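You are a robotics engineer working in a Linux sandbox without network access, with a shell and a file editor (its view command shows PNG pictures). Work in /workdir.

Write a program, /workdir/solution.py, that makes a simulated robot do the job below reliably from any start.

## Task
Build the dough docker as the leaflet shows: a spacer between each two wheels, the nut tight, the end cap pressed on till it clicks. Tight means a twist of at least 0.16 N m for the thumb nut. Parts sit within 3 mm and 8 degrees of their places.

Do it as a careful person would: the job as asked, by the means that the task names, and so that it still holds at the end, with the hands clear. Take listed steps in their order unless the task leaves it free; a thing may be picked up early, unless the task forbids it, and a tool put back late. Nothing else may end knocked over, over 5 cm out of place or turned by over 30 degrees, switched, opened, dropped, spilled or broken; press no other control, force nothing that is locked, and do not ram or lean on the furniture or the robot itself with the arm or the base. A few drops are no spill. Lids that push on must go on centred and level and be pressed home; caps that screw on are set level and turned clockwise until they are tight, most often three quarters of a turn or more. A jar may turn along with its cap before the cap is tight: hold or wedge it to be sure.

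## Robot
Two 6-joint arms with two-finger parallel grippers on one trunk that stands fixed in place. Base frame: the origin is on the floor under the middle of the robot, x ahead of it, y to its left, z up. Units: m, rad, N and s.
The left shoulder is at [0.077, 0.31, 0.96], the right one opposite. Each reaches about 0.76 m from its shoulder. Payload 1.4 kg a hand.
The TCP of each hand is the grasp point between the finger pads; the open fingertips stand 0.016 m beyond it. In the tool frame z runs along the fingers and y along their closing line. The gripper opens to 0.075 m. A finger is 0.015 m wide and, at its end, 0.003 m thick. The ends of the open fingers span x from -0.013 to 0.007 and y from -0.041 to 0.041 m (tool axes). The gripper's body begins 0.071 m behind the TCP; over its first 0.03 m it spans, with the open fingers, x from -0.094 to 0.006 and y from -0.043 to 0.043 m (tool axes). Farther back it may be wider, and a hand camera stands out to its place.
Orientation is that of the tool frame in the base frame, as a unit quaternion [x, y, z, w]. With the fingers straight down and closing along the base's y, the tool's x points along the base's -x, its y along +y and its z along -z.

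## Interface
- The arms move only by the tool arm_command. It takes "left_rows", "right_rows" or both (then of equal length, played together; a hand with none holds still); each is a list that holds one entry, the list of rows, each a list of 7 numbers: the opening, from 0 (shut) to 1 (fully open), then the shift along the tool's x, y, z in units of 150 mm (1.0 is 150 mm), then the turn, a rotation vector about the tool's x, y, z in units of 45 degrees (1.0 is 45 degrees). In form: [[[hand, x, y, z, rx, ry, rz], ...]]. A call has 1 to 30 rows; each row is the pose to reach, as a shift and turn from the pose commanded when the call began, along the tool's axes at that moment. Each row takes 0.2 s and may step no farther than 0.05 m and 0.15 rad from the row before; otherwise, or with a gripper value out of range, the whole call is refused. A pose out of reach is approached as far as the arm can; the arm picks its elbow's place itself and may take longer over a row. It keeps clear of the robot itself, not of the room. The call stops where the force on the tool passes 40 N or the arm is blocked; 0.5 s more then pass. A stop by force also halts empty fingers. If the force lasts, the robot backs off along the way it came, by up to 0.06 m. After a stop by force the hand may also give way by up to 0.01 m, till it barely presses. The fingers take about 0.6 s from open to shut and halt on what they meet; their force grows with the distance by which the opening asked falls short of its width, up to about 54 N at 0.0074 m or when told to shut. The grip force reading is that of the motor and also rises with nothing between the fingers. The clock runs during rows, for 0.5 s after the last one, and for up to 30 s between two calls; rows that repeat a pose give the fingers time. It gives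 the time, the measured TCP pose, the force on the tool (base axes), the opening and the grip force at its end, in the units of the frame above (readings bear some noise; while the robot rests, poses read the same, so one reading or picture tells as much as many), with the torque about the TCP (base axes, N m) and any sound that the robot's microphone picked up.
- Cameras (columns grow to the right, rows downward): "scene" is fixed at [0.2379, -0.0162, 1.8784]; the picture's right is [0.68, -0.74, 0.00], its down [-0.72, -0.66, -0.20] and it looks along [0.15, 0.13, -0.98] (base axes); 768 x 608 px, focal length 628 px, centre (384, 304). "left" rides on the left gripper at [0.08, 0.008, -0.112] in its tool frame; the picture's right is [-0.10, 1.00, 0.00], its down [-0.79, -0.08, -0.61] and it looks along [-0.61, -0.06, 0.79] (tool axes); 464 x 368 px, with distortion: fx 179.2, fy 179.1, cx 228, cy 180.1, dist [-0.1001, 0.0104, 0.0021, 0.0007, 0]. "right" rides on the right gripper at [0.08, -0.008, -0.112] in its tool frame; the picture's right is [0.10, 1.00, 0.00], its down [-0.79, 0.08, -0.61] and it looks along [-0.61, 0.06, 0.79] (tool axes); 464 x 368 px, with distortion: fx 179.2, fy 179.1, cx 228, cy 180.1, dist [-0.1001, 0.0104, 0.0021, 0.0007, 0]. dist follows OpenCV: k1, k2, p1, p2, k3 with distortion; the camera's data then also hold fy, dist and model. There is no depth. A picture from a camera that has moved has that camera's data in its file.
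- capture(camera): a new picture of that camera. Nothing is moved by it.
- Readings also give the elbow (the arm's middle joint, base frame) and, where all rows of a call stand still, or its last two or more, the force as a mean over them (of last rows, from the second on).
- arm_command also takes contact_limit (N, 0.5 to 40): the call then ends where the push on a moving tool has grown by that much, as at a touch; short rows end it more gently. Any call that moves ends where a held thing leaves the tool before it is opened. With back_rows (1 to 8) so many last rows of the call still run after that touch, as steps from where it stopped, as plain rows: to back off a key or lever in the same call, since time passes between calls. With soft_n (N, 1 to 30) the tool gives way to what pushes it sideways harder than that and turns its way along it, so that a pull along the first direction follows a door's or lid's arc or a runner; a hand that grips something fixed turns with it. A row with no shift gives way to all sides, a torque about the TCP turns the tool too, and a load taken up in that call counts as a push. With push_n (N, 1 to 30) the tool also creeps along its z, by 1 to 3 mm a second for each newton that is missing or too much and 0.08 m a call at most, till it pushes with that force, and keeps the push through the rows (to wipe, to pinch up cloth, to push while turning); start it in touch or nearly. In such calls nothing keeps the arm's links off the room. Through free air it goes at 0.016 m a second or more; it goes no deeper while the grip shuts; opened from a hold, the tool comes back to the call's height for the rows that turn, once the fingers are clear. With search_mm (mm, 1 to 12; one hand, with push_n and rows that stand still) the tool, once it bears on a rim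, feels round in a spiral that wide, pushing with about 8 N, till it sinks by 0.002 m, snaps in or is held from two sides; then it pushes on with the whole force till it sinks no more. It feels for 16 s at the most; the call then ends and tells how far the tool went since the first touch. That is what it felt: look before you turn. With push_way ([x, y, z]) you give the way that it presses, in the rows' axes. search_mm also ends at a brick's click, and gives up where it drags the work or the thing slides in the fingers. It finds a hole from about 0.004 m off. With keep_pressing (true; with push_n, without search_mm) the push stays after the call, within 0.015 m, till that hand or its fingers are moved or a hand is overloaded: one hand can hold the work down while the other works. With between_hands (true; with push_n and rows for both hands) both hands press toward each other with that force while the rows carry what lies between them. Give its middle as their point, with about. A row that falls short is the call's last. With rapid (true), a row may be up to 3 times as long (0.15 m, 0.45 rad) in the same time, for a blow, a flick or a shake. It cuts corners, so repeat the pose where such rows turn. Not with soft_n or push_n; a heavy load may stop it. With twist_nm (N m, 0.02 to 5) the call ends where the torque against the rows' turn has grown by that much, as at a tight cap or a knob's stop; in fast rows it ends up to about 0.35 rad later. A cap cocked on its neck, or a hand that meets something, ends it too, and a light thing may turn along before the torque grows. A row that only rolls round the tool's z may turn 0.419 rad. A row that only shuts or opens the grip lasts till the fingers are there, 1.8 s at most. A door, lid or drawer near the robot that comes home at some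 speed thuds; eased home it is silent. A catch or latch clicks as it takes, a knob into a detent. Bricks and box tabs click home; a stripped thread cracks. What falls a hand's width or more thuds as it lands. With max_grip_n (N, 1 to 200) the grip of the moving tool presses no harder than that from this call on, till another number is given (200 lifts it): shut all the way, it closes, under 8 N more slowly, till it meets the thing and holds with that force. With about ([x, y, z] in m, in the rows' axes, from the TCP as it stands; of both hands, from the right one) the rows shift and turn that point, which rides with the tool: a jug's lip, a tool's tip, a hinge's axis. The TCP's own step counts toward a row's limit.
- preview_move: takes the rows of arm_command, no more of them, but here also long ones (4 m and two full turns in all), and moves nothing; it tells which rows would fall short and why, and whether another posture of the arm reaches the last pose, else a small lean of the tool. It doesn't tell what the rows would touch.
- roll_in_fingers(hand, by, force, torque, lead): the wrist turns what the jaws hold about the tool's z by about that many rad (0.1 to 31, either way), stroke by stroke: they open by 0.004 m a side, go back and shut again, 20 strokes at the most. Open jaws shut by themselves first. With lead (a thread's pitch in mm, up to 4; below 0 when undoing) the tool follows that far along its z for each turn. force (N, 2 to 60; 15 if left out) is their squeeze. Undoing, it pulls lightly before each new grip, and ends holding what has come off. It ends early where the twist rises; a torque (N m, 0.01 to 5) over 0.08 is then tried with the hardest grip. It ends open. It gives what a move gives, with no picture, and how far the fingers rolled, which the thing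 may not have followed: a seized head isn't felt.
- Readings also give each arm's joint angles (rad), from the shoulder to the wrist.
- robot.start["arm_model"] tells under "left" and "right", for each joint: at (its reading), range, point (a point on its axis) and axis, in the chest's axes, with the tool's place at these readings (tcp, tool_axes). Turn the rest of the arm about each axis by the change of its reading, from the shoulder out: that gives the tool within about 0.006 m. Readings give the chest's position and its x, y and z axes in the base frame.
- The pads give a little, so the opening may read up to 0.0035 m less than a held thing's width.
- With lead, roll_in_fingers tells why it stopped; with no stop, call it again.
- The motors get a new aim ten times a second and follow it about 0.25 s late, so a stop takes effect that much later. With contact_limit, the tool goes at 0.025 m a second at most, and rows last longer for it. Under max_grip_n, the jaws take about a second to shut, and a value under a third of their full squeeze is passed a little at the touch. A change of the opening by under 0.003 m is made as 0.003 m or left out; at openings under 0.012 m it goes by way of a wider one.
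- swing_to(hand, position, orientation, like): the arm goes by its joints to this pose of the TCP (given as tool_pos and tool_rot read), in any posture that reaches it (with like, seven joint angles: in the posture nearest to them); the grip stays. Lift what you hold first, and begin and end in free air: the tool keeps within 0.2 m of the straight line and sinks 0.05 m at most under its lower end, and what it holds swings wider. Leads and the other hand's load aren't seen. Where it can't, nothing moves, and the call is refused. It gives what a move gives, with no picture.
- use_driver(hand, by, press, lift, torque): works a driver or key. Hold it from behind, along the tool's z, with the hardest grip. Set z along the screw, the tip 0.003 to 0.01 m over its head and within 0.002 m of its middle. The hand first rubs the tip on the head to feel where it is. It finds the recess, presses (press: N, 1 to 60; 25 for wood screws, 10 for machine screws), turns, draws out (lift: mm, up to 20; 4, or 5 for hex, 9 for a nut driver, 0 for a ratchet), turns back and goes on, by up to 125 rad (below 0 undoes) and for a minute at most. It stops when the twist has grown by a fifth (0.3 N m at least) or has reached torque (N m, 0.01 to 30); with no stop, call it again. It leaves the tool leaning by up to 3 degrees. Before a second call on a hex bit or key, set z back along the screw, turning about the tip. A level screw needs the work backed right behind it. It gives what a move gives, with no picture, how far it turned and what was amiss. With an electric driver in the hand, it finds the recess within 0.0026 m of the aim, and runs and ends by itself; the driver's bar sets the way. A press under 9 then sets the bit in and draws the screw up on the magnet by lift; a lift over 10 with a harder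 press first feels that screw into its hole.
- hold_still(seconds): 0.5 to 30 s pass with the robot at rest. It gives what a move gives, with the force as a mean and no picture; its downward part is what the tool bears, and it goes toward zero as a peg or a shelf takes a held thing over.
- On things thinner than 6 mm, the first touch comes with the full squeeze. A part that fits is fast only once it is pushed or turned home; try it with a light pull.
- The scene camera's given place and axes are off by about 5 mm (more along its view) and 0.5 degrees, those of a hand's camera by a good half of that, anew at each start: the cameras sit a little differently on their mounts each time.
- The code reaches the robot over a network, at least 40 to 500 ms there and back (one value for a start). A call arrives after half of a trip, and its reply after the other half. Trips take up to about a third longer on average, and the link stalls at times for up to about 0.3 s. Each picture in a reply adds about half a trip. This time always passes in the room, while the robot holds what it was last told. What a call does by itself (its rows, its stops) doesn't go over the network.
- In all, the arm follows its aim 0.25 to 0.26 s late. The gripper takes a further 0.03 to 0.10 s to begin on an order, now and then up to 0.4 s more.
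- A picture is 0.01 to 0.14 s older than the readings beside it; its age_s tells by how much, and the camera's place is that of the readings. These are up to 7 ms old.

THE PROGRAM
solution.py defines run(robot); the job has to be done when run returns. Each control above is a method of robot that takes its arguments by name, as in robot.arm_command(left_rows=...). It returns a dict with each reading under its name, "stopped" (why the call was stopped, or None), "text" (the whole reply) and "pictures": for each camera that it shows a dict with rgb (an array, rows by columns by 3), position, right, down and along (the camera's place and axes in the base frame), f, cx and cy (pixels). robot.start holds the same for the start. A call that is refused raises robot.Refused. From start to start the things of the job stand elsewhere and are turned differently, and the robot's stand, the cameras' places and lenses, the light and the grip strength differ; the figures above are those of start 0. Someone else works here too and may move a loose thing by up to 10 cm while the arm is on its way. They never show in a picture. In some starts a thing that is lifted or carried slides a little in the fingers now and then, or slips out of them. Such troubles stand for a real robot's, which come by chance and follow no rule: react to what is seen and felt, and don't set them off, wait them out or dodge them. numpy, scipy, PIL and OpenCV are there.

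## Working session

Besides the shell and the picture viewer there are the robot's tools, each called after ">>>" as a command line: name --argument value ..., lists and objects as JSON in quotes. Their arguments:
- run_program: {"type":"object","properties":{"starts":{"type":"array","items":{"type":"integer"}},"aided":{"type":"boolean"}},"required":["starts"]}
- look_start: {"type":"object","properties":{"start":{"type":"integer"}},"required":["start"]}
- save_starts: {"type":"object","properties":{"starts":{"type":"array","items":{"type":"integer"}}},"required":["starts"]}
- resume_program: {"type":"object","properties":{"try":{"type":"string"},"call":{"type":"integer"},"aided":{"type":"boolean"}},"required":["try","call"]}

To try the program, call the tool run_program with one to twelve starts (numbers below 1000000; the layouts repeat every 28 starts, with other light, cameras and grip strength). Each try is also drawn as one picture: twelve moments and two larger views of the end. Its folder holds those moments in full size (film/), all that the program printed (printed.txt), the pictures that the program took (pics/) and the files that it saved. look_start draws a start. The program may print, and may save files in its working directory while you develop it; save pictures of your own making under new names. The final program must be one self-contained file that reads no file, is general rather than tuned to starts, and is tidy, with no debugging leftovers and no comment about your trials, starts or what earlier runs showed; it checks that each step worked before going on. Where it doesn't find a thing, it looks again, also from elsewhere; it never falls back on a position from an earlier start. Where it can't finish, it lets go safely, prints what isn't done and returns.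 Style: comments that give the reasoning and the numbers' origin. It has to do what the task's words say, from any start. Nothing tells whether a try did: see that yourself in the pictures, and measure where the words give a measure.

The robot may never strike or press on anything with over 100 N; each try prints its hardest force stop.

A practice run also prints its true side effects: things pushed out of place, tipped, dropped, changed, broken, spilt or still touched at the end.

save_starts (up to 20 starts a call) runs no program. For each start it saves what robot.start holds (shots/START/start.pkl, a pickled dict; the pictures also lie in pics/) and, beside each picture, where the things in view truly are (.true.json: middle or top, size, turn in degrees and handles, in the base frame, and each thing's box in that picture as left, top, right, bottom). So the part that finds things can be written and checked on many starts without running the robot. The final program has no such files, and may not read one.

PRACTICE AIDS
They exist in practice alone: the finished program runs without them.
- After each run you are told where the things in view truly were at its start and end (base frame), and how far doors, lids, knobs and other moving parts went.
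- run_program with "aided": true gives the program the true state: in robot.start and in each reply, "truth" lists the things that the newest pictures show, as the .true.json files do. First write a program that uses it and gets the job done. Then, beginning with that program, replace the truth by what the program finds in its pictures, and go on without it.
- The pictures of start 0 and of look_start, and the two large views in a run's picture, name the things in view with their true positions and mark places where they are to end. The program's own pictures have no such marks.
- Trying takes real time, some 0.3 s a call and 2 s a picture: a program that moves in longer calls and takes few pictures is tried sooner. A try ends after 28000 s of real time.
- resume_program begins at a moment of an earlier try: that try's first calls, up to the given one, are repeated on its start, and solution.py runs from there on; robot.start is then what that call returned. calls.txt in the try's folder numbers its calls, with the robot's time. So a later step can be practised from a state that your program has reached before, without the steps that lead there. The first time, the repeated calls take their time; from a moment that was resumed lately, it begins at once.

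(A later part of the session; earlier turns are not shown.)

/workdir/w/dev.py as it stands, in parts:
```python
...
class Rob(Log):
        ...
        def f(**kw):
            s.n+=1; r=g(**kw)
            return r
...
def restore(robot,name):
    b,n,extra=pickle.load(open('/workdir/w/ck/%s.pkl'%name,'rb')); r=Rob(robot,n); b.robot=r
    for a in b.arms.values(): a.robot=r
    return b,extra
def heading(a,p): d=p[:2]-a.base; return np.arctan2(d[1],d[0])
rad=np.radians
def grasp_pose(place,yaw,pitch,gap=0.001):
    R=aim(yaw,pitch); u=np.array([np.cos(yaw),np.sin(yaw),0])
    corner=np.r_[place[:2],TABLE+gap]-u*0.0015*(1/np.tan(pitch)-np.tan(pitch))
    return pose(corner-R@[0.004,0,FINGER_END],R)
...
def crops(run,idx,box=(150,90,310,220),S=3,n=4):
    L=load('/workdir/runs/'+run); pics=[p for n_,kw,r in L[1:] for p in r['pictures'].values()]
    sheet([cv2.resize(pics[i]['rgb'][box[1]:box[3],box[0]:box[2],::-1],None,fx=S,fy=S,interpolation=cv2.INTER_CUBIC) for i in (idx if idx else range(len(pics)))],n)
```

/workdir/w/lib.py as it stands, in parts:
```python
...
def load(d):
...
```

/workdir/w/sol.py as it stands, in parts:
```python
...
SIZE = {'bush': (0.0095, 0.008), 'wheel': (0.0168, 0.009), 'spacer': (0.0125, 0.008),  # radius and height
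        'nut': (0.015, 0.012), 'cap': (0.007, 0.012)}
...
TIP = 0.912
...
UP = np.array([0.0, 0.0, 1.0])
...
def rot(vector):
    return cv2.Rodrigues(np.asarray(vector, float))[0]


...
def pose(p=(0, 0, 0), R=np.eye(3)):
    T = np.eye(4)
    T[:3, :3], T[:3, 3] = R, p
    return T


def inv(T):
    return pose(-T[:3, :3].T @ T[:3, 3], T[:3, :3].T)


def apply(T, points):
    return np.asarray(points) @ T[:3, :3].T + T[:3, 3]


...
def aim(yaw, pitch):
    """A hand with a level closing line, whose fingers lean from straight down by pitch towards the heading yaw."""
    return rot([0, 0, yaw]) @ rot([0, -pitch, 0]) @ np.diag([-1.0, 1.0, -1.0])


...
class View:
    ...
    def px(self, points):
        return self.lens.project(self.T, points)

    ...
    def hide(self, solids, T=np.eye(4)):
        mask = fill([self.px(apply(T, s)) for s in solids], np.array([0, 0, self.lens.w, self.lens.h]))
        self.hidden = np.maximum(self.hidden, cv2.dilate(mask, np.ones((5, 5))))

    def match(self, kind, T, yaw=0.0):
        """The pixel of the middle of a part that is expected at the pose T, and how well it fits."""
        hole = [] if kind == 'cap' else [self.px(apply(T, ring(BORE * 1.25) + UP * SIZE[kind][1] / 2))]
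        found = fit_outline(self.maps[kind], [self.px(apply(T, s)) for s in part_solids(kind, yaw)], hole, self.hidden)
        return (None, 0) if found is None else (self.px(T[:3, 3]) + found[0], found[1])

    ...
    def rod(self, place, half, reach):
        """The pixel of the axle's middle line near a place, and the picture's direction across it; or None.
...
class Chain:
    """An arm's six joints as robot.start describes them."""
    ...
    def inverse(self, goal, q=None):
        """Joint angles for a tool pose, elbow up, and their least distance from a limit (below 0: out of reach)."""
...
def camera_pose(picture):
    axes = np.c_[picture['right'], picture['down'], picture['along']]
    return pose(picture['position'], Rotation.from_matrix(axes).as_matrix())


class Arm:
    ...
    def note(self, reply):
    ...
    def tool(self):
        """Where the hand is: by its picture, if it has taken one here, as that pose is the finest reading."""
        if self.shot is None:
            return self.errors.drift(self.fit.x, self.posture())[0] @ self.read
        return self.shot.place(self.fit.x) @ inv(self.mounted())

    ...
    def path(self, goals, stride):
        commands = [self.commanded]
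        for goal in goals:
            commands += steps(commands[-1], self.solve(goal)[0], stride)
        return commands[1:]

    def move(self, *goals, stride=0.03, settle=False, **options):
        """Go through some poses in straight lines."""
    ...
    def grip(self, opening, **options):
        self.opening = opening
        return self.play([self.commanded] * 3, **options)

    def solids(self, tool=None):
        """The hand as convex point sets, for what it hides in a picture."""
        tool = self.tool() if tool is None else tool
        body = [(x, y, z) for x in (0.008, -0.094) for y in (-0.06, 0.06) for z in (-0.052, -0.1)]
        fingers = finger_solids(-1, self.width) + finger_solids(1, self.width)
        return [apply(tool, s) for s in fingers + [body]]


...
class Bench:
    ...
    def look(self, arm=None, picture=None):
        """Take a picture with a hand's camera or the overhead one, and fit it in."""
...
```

>>> resume_program --try "008_start0" --call 45

```text
start 0: the program ran to its end; ended at 142 s after 19 calls; force stops 0; side effects: docker bush2 is still touched; picture: runs/009_start0/film.png
truly, at the start (base frame, m): brass bush middle [0.339, -0.032, 0.744], turned -137.0 degrees; pin wheel middle [0.634, 0.134, 0.744], turned -91.0 degrees; blue spacer middle [0.531, -0.176, 0.744], turned -79.0 degrees; pin wheel middle [0.55, 0.184, 0.744], turned -46.0 degrees; blue spacer middle [0.462, -0.049, 0.744], turned 0.0 degrees; pin wheel middle [0.55, 0.094, 0.744], turned -24.0 degrees; blue spacer middle [0.51, -0.095, 0.744], turned -166.0 degrees; pin wheel middle [0.507, 0.28, 0.744], turned -24.0 degrees; blue spacer middle [0.414, -0.036, 0.744], turned 158.0 degrees; pin wheel middle [0.465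, 0.119, 0.744], turned 20.0 degrees; blue spacer middle [0.419, -0.237, 0.744], turned 42.0 degrees; pin wheel middle [0.388, 0.205, 0.744], turned 67.0 degrees; blue spacer middle [0.469, -0.217, 0.744], turned 69.0 degrees; pin wheel middle [0.358, 0.078, 0.744], turned 65.0 degrees; brass bush middle [0.477, 0.021, 0.744], turned -34.0 degrees; thumb nut middle [0.7, -0.095, 0.746], turned 125.0 degrees
truly, at the end (base frame, m): brass bush middle [0.517, -0.008, 0.911], turned -152.0 degrees; pin wheel middle [0.634, 0.134, 0.744], turned -91.0 degrees; blue spacer middle [0.531, -0.176, 0.744], turned -79.0 degrees; pin wheel middle [0.55, 0.184, 0.744], turned -46.0 degrees; blue spacer middle [0.462, -0.049, 0.744], turned 0.0 degrees; pin wheel middle [0.55, 0.094, 0.744], turned -24.0 degrees; blue spacer middle [0.51, -0.095, 0.744], turned -166.0 degrees; pin wheel middle [0.507, 0.28, 0.744], turned -24.0 degrees; blue spacer middle [0.414, -0.036, 0.744], turned 158.0 degrees; pin wheel middle [0.465, 0.119, 0.744], turned 20.0 degrees; blue spacer middle [0.419, -0.237, 0.744], turned 42.0 degrees; pin wheel middle [0.388, 0.205, 0.744], turned 67.0 degrees; blue spacer middle [0.469, -0.217, 0.744], turned 69.0 degrees; pin wheel middle [0.358, 0.078, 0.744], turned 65.0 degrees; brass bush middle [0.477, 0.021, 0.744], turned -34.0 degrees; thumb nut middle [0.7, -0.095, 0.746], turned 125.0 degrees
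hover w 17.9 F [ 2.1  1.8 -0.3] M [ 0.04 -0.05 -0.01] g 21.6   []
  held px [ 0.43 -0.43] 0.88 part-tip [-1.82  0.79  4.34] t 71.6
hover w 17.9 F [ 0.  -0.4 -0.7] M [ 0.01  0.   -0.02] g 21.4   []
  held px [ 0.5  -0.53] 0.87 part-tip [-1.16  0.39  2.94] t 75.6
search w 17.9 F [-0.9  1.7  1.7] M [ 0.04  0.11 -0.03] g 21.1   ['the right tool went since the first touch: [-0.0007, -0.0073, -0.0453]']
  held px [ 0.89 -0.89] 0.89 part-tip [ -0.47  -5.38 -67.85] t 92.1
up w 17.9 F [ 0.6  0.2 -1. ] M [ 0.07 -0.02  0.05] g 21.0   []
  held px [ 0.73 -0.37] 0.87 part-tip [-0.59 -7.71 -4.69] t 94.9
hover w 17.9 F [-1.2 -1.4 -0.4] M [ 0.04 -0.02  0.02] g 21.2   []
  held px [ 0.82 -0.38] 0.87 part-tip [ 1.46 -5.15 -3.37] t 98.2
search w 17.9 F [2.1 0.6 1.9] M [0.01 0.02 0.03] g 21.6   ['the right tool went since the first touch: [-0.0051, -0.0041, -0.0398]']
  held px [ 1.29 -0.67] 0.89 part-tip [ -2.02  -5.72 -61.93] t 120.3
up w 17.9 F [-8.2 -5.6 -4.7] M [ 0.12 -0.14  0.06] g 21.1   []
  held px [ 0.7  -0.33] 0.85 part-tip [-4.67 -7.78 -8.85] t 123.2
hover w 17.9 F [-2.6 -0.6 -1.4] M [ 0.04 -0.14  0.  ] g 21.0   []
  held px [ 1.26 -0.58] 0.89 part-tip [ -3.58  -7.44 -13.03] t 126.7
search w 17.9 F [ 1.2 -0.3  1.4] M [-0.04  0.03  0.  ] g 21.2   ['the right tool went since the first touch: [-0.0001, 0.0007, -0.0597]']
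  held px [ 1.07 -0.16] 0.94 part-tip [ -1.44  -4.87 -82.66] t 138.1
up w 17.9 F [-0.2 -0.2 -1.7] M [ 0.04 -0.09 -0.04] g 21.2   []
  held px [ 1.14 -0.06] 0.94 part-tip [-4.05 -7.81 -5.1 ] t 141.6
```

```bash
cd /workdir/w; python3 -c "
from dev import *
crops('009_start0',[1,2,3,4,5,6,7,8],box=(130,0,330,240),S=2)"
```

```text
(no output)
```

View /workdir/w/v.jpg

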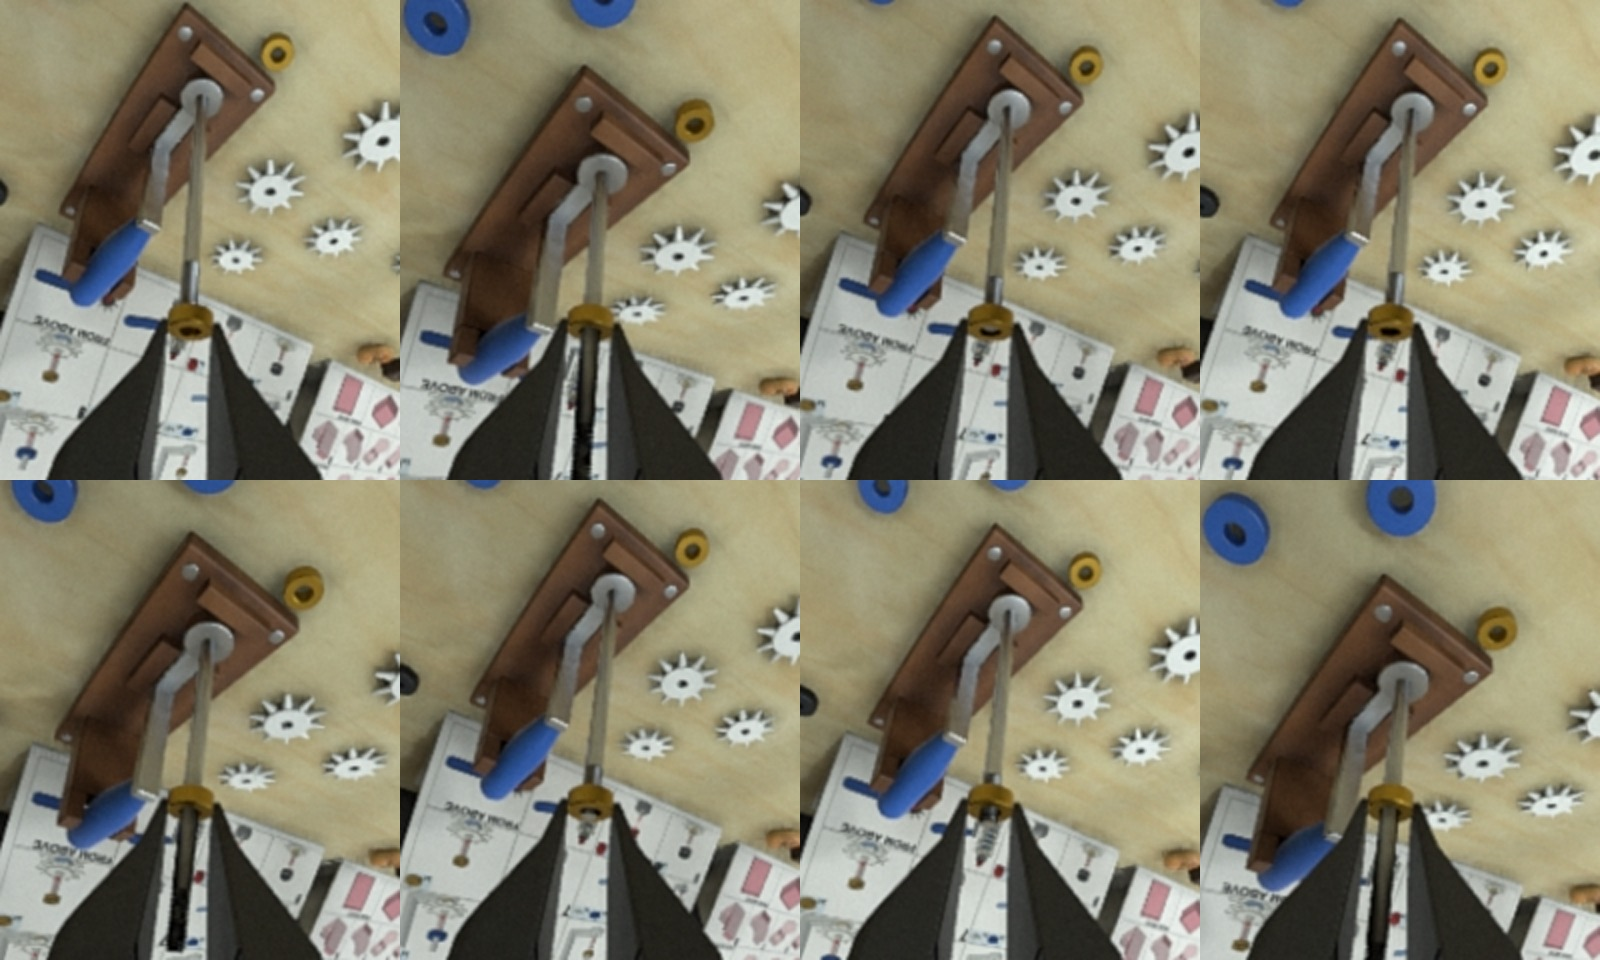

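```bash
cd /workdir/w; 
cat > ../solution.py <<'E'
import sys; sys.path.insert(0,'/workdir/w')
from dev import *
def run(robot):
    b,(held,part)=restore(robot,'008_start0_hover_bush'); a=b.arms['right']; kind='bush'; pit=rad(30)
    held[1,3]+=0.0004
    tip=lambda:apply(b.jig,UP*TIP+[0.0011,-0.00035,0])
    h=heading(a,tip()); H=rot(UP*h)
    a.grip(0,max_grip_n=40)
    def see(lab):
        v=b.look(a); P=a.tool()@held; o=[]
        v.hidden[:]=0; v.hide(a.solids())
        for z in (0.80,0.85,0.877):
            Q=tip()+UP*(z-TIP); r=v.rod(Q,0.009,0.004); e=H[:,1]
            o.append(np.nan if r is None else (r[0]-v.px(Q))@r[1]/((v.px(Q+e*0.001)-v.px(Q))@r[1]))
        uv,sc=v.match(kind,P,part.yaw)
        print(lab,(P[:3,3]-tip()-UP*0.004)@H*1000,'rod',np.array(o),'held',uv-v.px(P[:3,3]),'F',a.force@H)
    def at(dz,d=(0,0)):
        R=aim(h,pit); return pose(tip()+H@[*d,0]+UP*(dz+SIZE[kind][1]/2)-R@held[:3,3],R)
    for d in ((0,0),(0,0),(1,0),(-1,0),(2,0),(-2,0),(0,1),(0,-1),(0,2),(0,-2),(3,0),(-3,0),(0,0)):
        d=np.array(d)*0.001
        a.move(at(0.01,d),settle=True)
        a.move(at(0.000,d),stride=0.004); see('%s\n  hov'%(d*1000))
        a.move(at(-0.007,d),stride=0.003); see('  in ')
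        a.move(at(0.01,d),stride=0.006)
E
```

```text
(no output)
```

>>> resume_program --try "008_start0" --call 45

```text
start 0: the program ran to its end; ended at 177 s after 79 calls; force stops 0; side effects: docker bush2 is still touched; picture: runs/010_start0/film.png
truly, at the start (base frame, m): brass bush middle [0.339, -0.032, 0.744], turned -137.0 degrees; pin wheel middle [0.634, 0.134, 0.744], turned -91.0 degrees; blue spacer middle [0.531, -0.176, 0.744], turned -79.0 degrees; pin wheel middle [0.55, 0.184, 0.744], turned -46.0 degrees; blue spacer middle [0.462, -0.049, 0.744], turned 0.0 degrees; pin wheel middle [0.55, 0.094, 0.744], turned -24.0 degrees; blue spacer middle [0.51, -0.095, 0.744], turned -166.0 degrees; pin wheel middle [0.507, 0.28, 0.744], turned -24.0 degrees; blue spacer middle [0.414, -0.036, 0.744], turned 158.0 degrees; pin wheel middle [0.465, 0.119, 0.744], turned 20.0 degrees; blue spacer middle [0.419, -0.237, 0.744], turned 42.0 degrees; pin wheel middle [0.388, 0.205, 0.744], turned 67.0 degrees; blue spacer middle [0.469, -0.217, 0.744], turned 69.0 degrees; pin wheel middle [0.358, 0.078, 0.744], turned 65.0 degrees; brass bush middle [0.477, 0.021, 0.744], turned -34.0 degrees; thumb nut middle [0.7, -0.095, 0.746], turned 125.0 degrees
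truly, at the end (base frame, m): brass bush middle [0.52, -0.001, 0.922], turned -148.0 degrees; pin wheel middle [0.634, 0.134, 0.744], turned -91.0 degrees; blue spacer middle [0.531, -0.176, 0.744], turned -79.0 degrees; pin wheel middle [0.55, 0.184, 0.744], turned -46.0 degrees; blue spacer middle [0.462, -0.049, 0.744], turned 0.0 degrees; pin wheel middle [0.55, 0.094, 0.744], turned -24.0 degrees; blue spacer middle [0.51, -0.095, 0.744], turned -166.0 degrees; pin wheel middle [0.507, 0.28, 0.744], turned -24.0 degrees; blue spacer middle [0.414, -0.036, 0.744], turned 158.0 degrees; pin wheel middle [0.465, 0.119, 0.744], turned 20.0 degrees; blue spacer middle [0.419, -0.237, 0.744], turned 42.0 degrees; pin wheel middle [0.388, 0.205, 0.744], turned 67.0 degrees; blue spacer middle [0.469, -0.217, 0.744], turned 69.0 degrees; pin wheel middle [0.358, 0.078, 0.744], turned 65.0 degrees; brass bush middle [0.477, 0.021, 0.744], turned -34.0 degrees; thumb nut middle [0.7, -0.095, 0.746], turned 125.0 degrees
[0. 0.]
  hov [-0.31  0.46 -3.43] rod [  nan -0.35  0.15] held [ 0.23 -0.57] F [9.32 0.06 2.3 ]
  in  [-0.23  0.38 -9.18] rod [  nan -0.2   0.15] held [ 0.35 -0.65] F [ 2.4  -0.71  2.  ]
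[0. 0.]
  hov [-0.75  0.08 -4.07] rod [  nan -0.25  0.2 ] held [ 0.26 -0.54] F [-5.94  0.02 -2.3 ]
  in  [ -0.44   0.22 -10.14] rod [ nan 0.1  0.35] held [ 0.35 -0.79] F [2.63 0.21 0.8 ]
[1. 0.]
  hov [-0.12  0.24 -2.97] rod [ nan 0.05 0.55] held [ 0.25 -0.45] F [ 9.43 -0.13  3.  ]
  in  [  0.18   0.02 -10.15] rod [2.15 0.05 0.25] held [ 0.36 -0.67] F [3.76 0.67 0.6 ]
[-1.  0.]
  hov [-1.01  0.32 -2.87] rod [  nan -0.15  0.2 ] held [ 0.3  -0.54] F [4.51 0.54 1.1 ]
  in  [-0.68  0.27 -8.19] rod [2.   0.05 0.05] held [ 0.27 -0.59] F [3.21 0.19 0.2 ]
[2. 0.]
  hov [3.77 0.29 0.8 ] rod [ nan 0.05 0.45] held [ 0.27 -0.51] F [5.71 0.   2.4 ]
  in  [5.08 0.28 0.6 ] rod [ nan 0.45 0.65] held [ 0.26 -0.38] F [11.32 -0.16  6.5 ]
[-2.  0.]
  hov [-0.85  0.56  0.17] rod [ nan 0.05 0.55] held [ 0.2  -0.56] F [ 3.31 -0.59  1.1 ]
  in  [-1.01  0.5  -9.43] rod [ nan 0.15 0.35] held [ 0.32 -0.64] F [ 6.1  -0.13  1.7 ]
[0. 1.]
  hov [-0.41  1.34 -3.06] rod [ nan 0.4  0.75] held [ 0.29 -0.52] F [11.45  0.23  2.8 ]
  in  [ -0.57   1.3  -10.97] rod [ nan 0.55 0.9 ] held [ 0.53 -0.7 ] F [12.83  0.53  2.3 ]
[ 0. -1.]
  hov [-0.69 -0.21 -1.66] rod [ nan 0.3  0.35] held [ 0.35 -0.53] F [2.49 0.54 1.5 ]
  in  [-0.83 -0.35 -9.25] rod [2.   0.15 0.3 ] held [ 0.36 -0.61] F [-2.89  0.32 -1.3 ]
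[0. 2.]
  hov [1.6  2.16 0.88] rod [nan 0.6 0.9] held [ 0.08 -0.55] F [ 5.16 -0.11  2.  ]
  in  [3.03 2.17 0.63] rod [nan 0.5 0.9] held [ 0.04 -0.52] F [4.21 0.62 2.7 ]
[ 0. -2.]
  hov [ 0.84 -1.09  0.76] rod [ nan 0.3  0.65] held [ 0.25 -0.53] F [5.4  0.44 2.8 ]
  in  [ 3.31 -0.62  0.45] rod [2.6 1.3 1.7] held [ 0.32 -0.56] F [ 3.56 -0.39  3.1 ]
[3. 0.]
  hov [5.29 0.35 0.68] rod [-3.3   0.95  1.3 ] held [ 0.3 -0.5] F [ 5.02 -0.14  2.1 ]
  in  [6.42 0.39 0.63] rod [ nan 1.15 1.55] held [ 0.24 -0.34] F [3.52 0.11 3.9 ]
[-3.  0.]
  hov [-1.43  0.69  0.94] rod [ nan 0.4  0.85] held [ 0.22 -0.61] F [7.29 0.42 2.4 ]
  in  [-1.4   0.56 -9.09] rod [nan 0.4 0.6] held [ 0.31 -0.49] F [11.22 -0.69  1.6 ]
[0. 0.]
  hov [-0.83  0.24 -3.96] rod [  nan -0.05  0.35] held [ 0.26 -0.37] F [ 4.72 -0.07  1.5 ]
  in  [ -1.47   0.22 -13.04] rod [ nan 0.15 0.35] held [ 0.63 -0.89] F [ 5.44 -0.42  1.5 ]
```

```bash
cd /workdir; head -14 runs/010_start0/printed.txt
```

```text
[0. 0.]
  hov [-0.31  0.46 -3.43] rod [  nan -0.35  0.15] held [ 0.23 -0.57] F [9.32 0.06 2.3 ]
  in  [-0.23  0.38 -9.18] rod [  nan -0.2   0.15] held [ 0.35 -0.65] F [ 2.4  -0.71  2.  ]
[0. 0.]
  hov [-0.75  0.08 -4.07] rod [  nan -0.25  0.2 ] held [ 0.26 -0.54] F [-5.94  0.02 -2.3 ]
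  in  [ -0.44   0.22 -10.14] rod [ nan 0.1  0.35] held [ 0.35 -0.79] F [2.63 0.21 0.8 ]
[1. 0.]
  hov [-0.12  0.24 -2.97] rod [ nan 0.05 0.55] held [ 0.25 -0.45] F [ 9.43 -0.13  3.  ]
  in  [  0.18   0.02 -10.15] rod [2.15 0.05 0.25] held [ 0.36 -0.67] F [3.76 0.67 0.6 ]
[-1.  0.]
  hov [-1.01  0.32 -2.87] rod [  nan -0.15  0.2 ] held [ 0.3  -0.54] F [4.51 0.54 1.1 ]
  in  [-0.68  0.27 -8.19] rod [2.   0.05 0.05] held [ 0.27 -0.59] F [3.21 0.19 0.2 ]
[2. 0.]
  hov [3.77 0.29 0.8 ] rod [ nan 0.05 0.45] held [ 0.27 -0.51] F [5.71 0.   2.4 ]
```

```bash
cd /workdir/w; cat > t17.py <<'E'
from dev import *
b,n,_=pickle.load(open('ck/008_start0_hover_bush.pkl','rb')); a=b.arms['right']; C=a.commanded
L=load('../runs/010_start0')
print((a.read-C)[:3,3]*1000)
for n,kw,r in L[1:40]:
    if n=='arm_command':
        row=np.array(kw['right_rows'][0][-1]); qc0=a.chain.inverse(C)[0]; C=C@pose(row[1:4]*0.15,rot(row[4:]*np.pi/4)); a.note(r); qc=a.chain.inverse(C)[0]
        print(len(kw['right_rows'][0]),(a.read-C)[:3,3]*1000,'lag',((qc-a.q)*1000).round(),'dq',((qc-qc0)*1000).round(),r['t'])
    else: print('   pic',((camera_pose(r['pictures']['right'])@inv(a.camera))-C)[:3,3]*1000)
E
python3 t17.py
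```

```text
[-1.19 -0.44 -0.47]
3 [-0.79  0.16 -0.07] lag [ 1.  2. -6.  0.  3.  2.] dq [0. 0. 0. 0. 0. 0.] 73.4
11 [-0.9  -0.35 -2.35] lag [ 0. -4.  0. -4.  3.  3.] dq [ -2.   9. -36.  27.  -0.  -1.] 76.3
3 [-0.42 -0.15 -2.52] lag [ 1. -8.  9. -9.  3.  3.] dq [  0.  -9.  57. -47.   0.   0.] 77.6
   pic [-0.03 -0.23 -3.07]
3 [-0.75 -0.4  -1.86] lag [  0.  -8.   9. -11.   3.   3.] dq [  0.  -4.  34. -30.   0.   0.] 79.5
   pic [ 0.18 -0.18 -1.93]
3 [-0.6  -0.02 -0.66] lag [-0.  1. -3.  1.  3.  3.] dq [ -1.  14. -93.  79.  -0.  -0.] 81.4
11 [-1.   -0.12 -2.56] lag [ -0.   3. -10.   5.   3.   3.] dq [0. 0. 0. 0. 0. 0.] 84.3
3 [-1.2  -0.41 -3.84] lag [ 0. -6. -4. -1.  3.  3.] dq [  0.  -9.  57. -48.   0.   0.] 85.6
   pic [-0.16 -0.64 -3.95]
3 [-1.22 -0.15 -2.99] lag [ 0. -6.  3. -6.  3.  3.] dq [  0.  -4.  35. -31.   0.   0.] 87.4
   pic [-0.22 -0.02 -2.89]
3 [-0.34  0.1  -1.1 ] lag [  1.   4. -13.   8.   3.   3.] dq [ -0.  14. -93.  79.  -0.  -0.] 89.2
11 [-1.6  -0.54 -2.12] lag [ -0.   5. -16.   6.   3.   1.] dq [  0.   7. -13.   6.   0.   0.] 92.1
3 [-1.4  -1.14 -2.2 ] lag [  1.   2. -10.   1.   5.   3.] dq [  0. -10.  58. -48.   0.   0.] 93.4
   pic [-1.36  0.3  -2.9 ]
3 [-1.62 -0.58 -2.63] lag [ 0. -1. -4. -3.  3.  1.] dq [  0.  -5.  37. -32.   0.   0.] 95.3
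   pic [-0.73 -0.36 -3.11]
3 [-1.48 -0.82 -3.16] lag [  1.   6. -24.  12.   3.   1.] dq [ -0.  15. -94.  80.  -0.  -0.] 97.2
11 [-1.18  0.07 -2.12] lag [ -0.   3. -14.   6.   3.   1.] dq [ -0. -14.  26. -11.  -0.  -0.] 100.1
3 [-0.98  0.28 -2.59] lag [ 0. -1. -9.  4.  3.  1.] dq [  0.  -9.  56. -47.   0.   0.] 101.4
   pic [-0.29  0.36 -2.73]
3 [-0.7   0.4  -1.09] lag [ 0. -2.  0. -3.  3.  1.] dq [  0.  -4.  35. -31.   0.   0.] 103.2
   pic [ 0.27  0.39 -0.99]
3 [-1.2   0.16 -2.62] lag [ -0.   6. -21.  13.   3.   1.] dq [ -0.  13. -92.  78.  -0.  -0.] 105.0
11 [-1.35 -0.08 -2.49] lag [ -0.   2. -13.   5.   3.   1.] dq [  0.  22. -39.  17.   0.   0.] 108.0
3 [0.35 0.93 0.44] lag [0. 0. 1. 3. 3. 1.] dq [  0. -11.  59. -49.   0.   0.] 109.3
   pic [1.26 1.19 0.86]
3 [1.9  0.56 7.56] lag [ 1. 11.  5.  4.  5.  1.] dq [  0.  -5.  37. -32.   0.   0.] 111.2
   pic [2.21 1.43 7.24]
3 [-0.86 -0.58 -0.17] lag [  1.  11. -19.   9.   5.   1.] dq [ -0.  16. -96.  81.  -0.  -0.] 113.0
11 [-1.46 -0.2  -1.49] lag [ -0.   5. -13.   5.   5.   1.] dq [ -0. -29.  52. -23.  -0.  -0.] 116.0
3 [0.03 0.41 0.43] lag [ 1. -2.  4. -3.  5.  1.] dq [  0.  -8.  55. -47.   0.   0.] 117.2
   pic [0.96 0.72 0.16]
3 [-0.22  0.84 -1.85] lag [ 0. -3. -5.  5.  5.  1.] dq [  0.  -4.  35. -31.   0.   0.] 119.1
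   pic [ 0.52  0.85 -2.29]
3 [-0.56  0.41 -0.39] lag [ -0.   5. -11.   7.   5.   1.] dq [ -0.  12. -90.  77.  -0.  -0.] 121.0
11 [-1.52  0.19 -2.04] lag [ -0.   4. -11.   5.   6.   0.] dq [  2.  14. -25.  11.   1.   2.] 123.9
3 [-0.23 -0.41 -1.22] lag [ 2. -3.  2. -3.  6.  1.] dq [  0.  -9.  57. -48.   0.   0.] 125.3
```

```bash
cd /workdir/w; cat > t18.py <<'E'
from dev import *
lay=pickle.load(open('layouts.pkl','rb'))
d=pickle.load(open('../shots/0/start.pkl','rb')); ch=Chain(d['arm_model']['right'],np.array([0,0,0.96]))
def reach(f):
    lo,hi=0.5,0.85
    for _ in range(9):
        m=(lo+hi)/2
        if ch.inverse(f(np.array([0.06+m,-0.3,0.74])))[1]>0.05: lo=m
        else: hi=m
    return lo
for th in (30,35,40,44,47,50,53,56):
    T=grasp_pose(np.zeros(3),0,rad(th))
    print(th,'reach %.3f'%reach(lambda p:grasp_pose(p,0,rad(th))),'cam z',apply(T,[0.085,0,-0.12])[2]-0.74, 'q',ch.inverse(grasp_pose(np.array([0.06+reach(lambda p:grasp_pose(p,0,rad(th))),-0.3,0.74]),0,rad(th)))[0])
pts=np.array([(x,y,z) for x in (0.006,-0.094) for y in (-0.043,0.043) for z in (-0.071,-0.101)]+[(0.085+a,b,-0.12+c) for a in (-.012,.012) for b in (-.02,.02) for c in (-.012,.012)]+[(x,y,-0.055) for x in (0.005,-0.094) for y in (-0.026,0.026)]+[(-0.04,0,-0.017)])
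for th in (50,55,60,65):
  for ro in (30,45,60,75,90,105):
    R=aim(0,rad(th))@rot([0,0,rad(ro)]); tip=np.array([0,0,0.016])
    print(th,ro,'reach %.3f'%reach(lambda p:pose(p+UP*0.006-R@tip,R)),'clear %.3f'%(((pts-tip)@R.T)[:,2].min()+0.006),end=' | ')
  print()
for s,(o,yaw,parts) in lay.items():
    far=sorted([(round(float(min(np.linalg.norm(p[:2]-[0.06,0.3]),np.linalg.norm(p[:2]-[0.06,-0.3]))),3),k) for k,p in parts])
    if far[-1][0]>0.645: print(s,[f for f in far if f[0]>0.645])
E
python3 t18.py
```

```text
30 reach 0.624 cam z 0.07827945491468358 q [-0.    1.5   0.27  0.84  1.57  0.  ]
35 reach 0.644 cam z 0.06594498667886806 q [-0.    1.5   0.32  0.72  1.57  0.  ]
40 reach 0.664 cam z 0.053116247879571254 q [-0.    1.51  0.33  0.6   1.57  0.  ]
44 reach 0.680 cam z 0.042562884838877824 q [-0.    1.57  0.26  0.55  1.57  0.  ]
47 reach 0.690 cam z 0.03451212713734697 q [-0.    1.54  0.33  0.45  1.57  0.  ]
50 reach 0.700 cam z 0.02636951502473206 q [-0.    1.56  0.33  0.38  1.57  0.  ]
53 reach 0.710 cam z 0.01815736683484792 q [-0.    1.58  0.34  0.31  1.57  0.  ]
56 reach 0.719 cam z 0.009898191495063213 q [-0.    1.59  0.34  0.23  1.57  0.  ]
50 30 reach 0.707 clear 0.014 | 50 45 reach 0.711 clear 0.022 | 50 60 reach 0.716 clear 0.031 | 50 75 reach 0.721 clear 0.029 | 50 90 reach 0.728 clear 0.027 | 50 105 reach 0.734 clear 0.011 | 
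55 30 reach 0.722 clear 0.000 | 55 45 reach 0.726 clear 0.009 | 55 60 reach 0.730 clear 0.023 | 55 75 reach 0.734 clear 0.021 | 55 90 reach 0.740 clear 0.021 | 55 105 reach 0.745 clear 0.002 | 
60 30 reach 0.736 clear -0.013 | 60 45 reach 0.738 clear -0.004 | 60 60 reach 0.741 clear 0.011 | 60 75 reach 0.745 clear 0.012 | 60 90 reach 0.749 clear 0.012 | 60 105 reach 0.753 clear -0.008 | 
65 30 reach 0.747 clear -0.027 | 65 45 reach 0.748 clear -0.017 | 65 60 reach 0.750 clear -0.001 | 65 75 reach 0.753 clear 0.004 | 65 90 reach 0.756 clear 0.004 | 65 105 reach 0.758 clear -0.017 | 
0 [(0.672, 'nut')]
2 [(0.646, 'nut')]
6 [(0.726, 'bush')]
9 [(0.654, 'cap')]
15 [(0.683, 'bush')]
16 [(0.686, 'cap')]
17 [(0.674, 'nut')]
18 [(0.666, 'nut')]
23 [(0.653, 'bush')]
```

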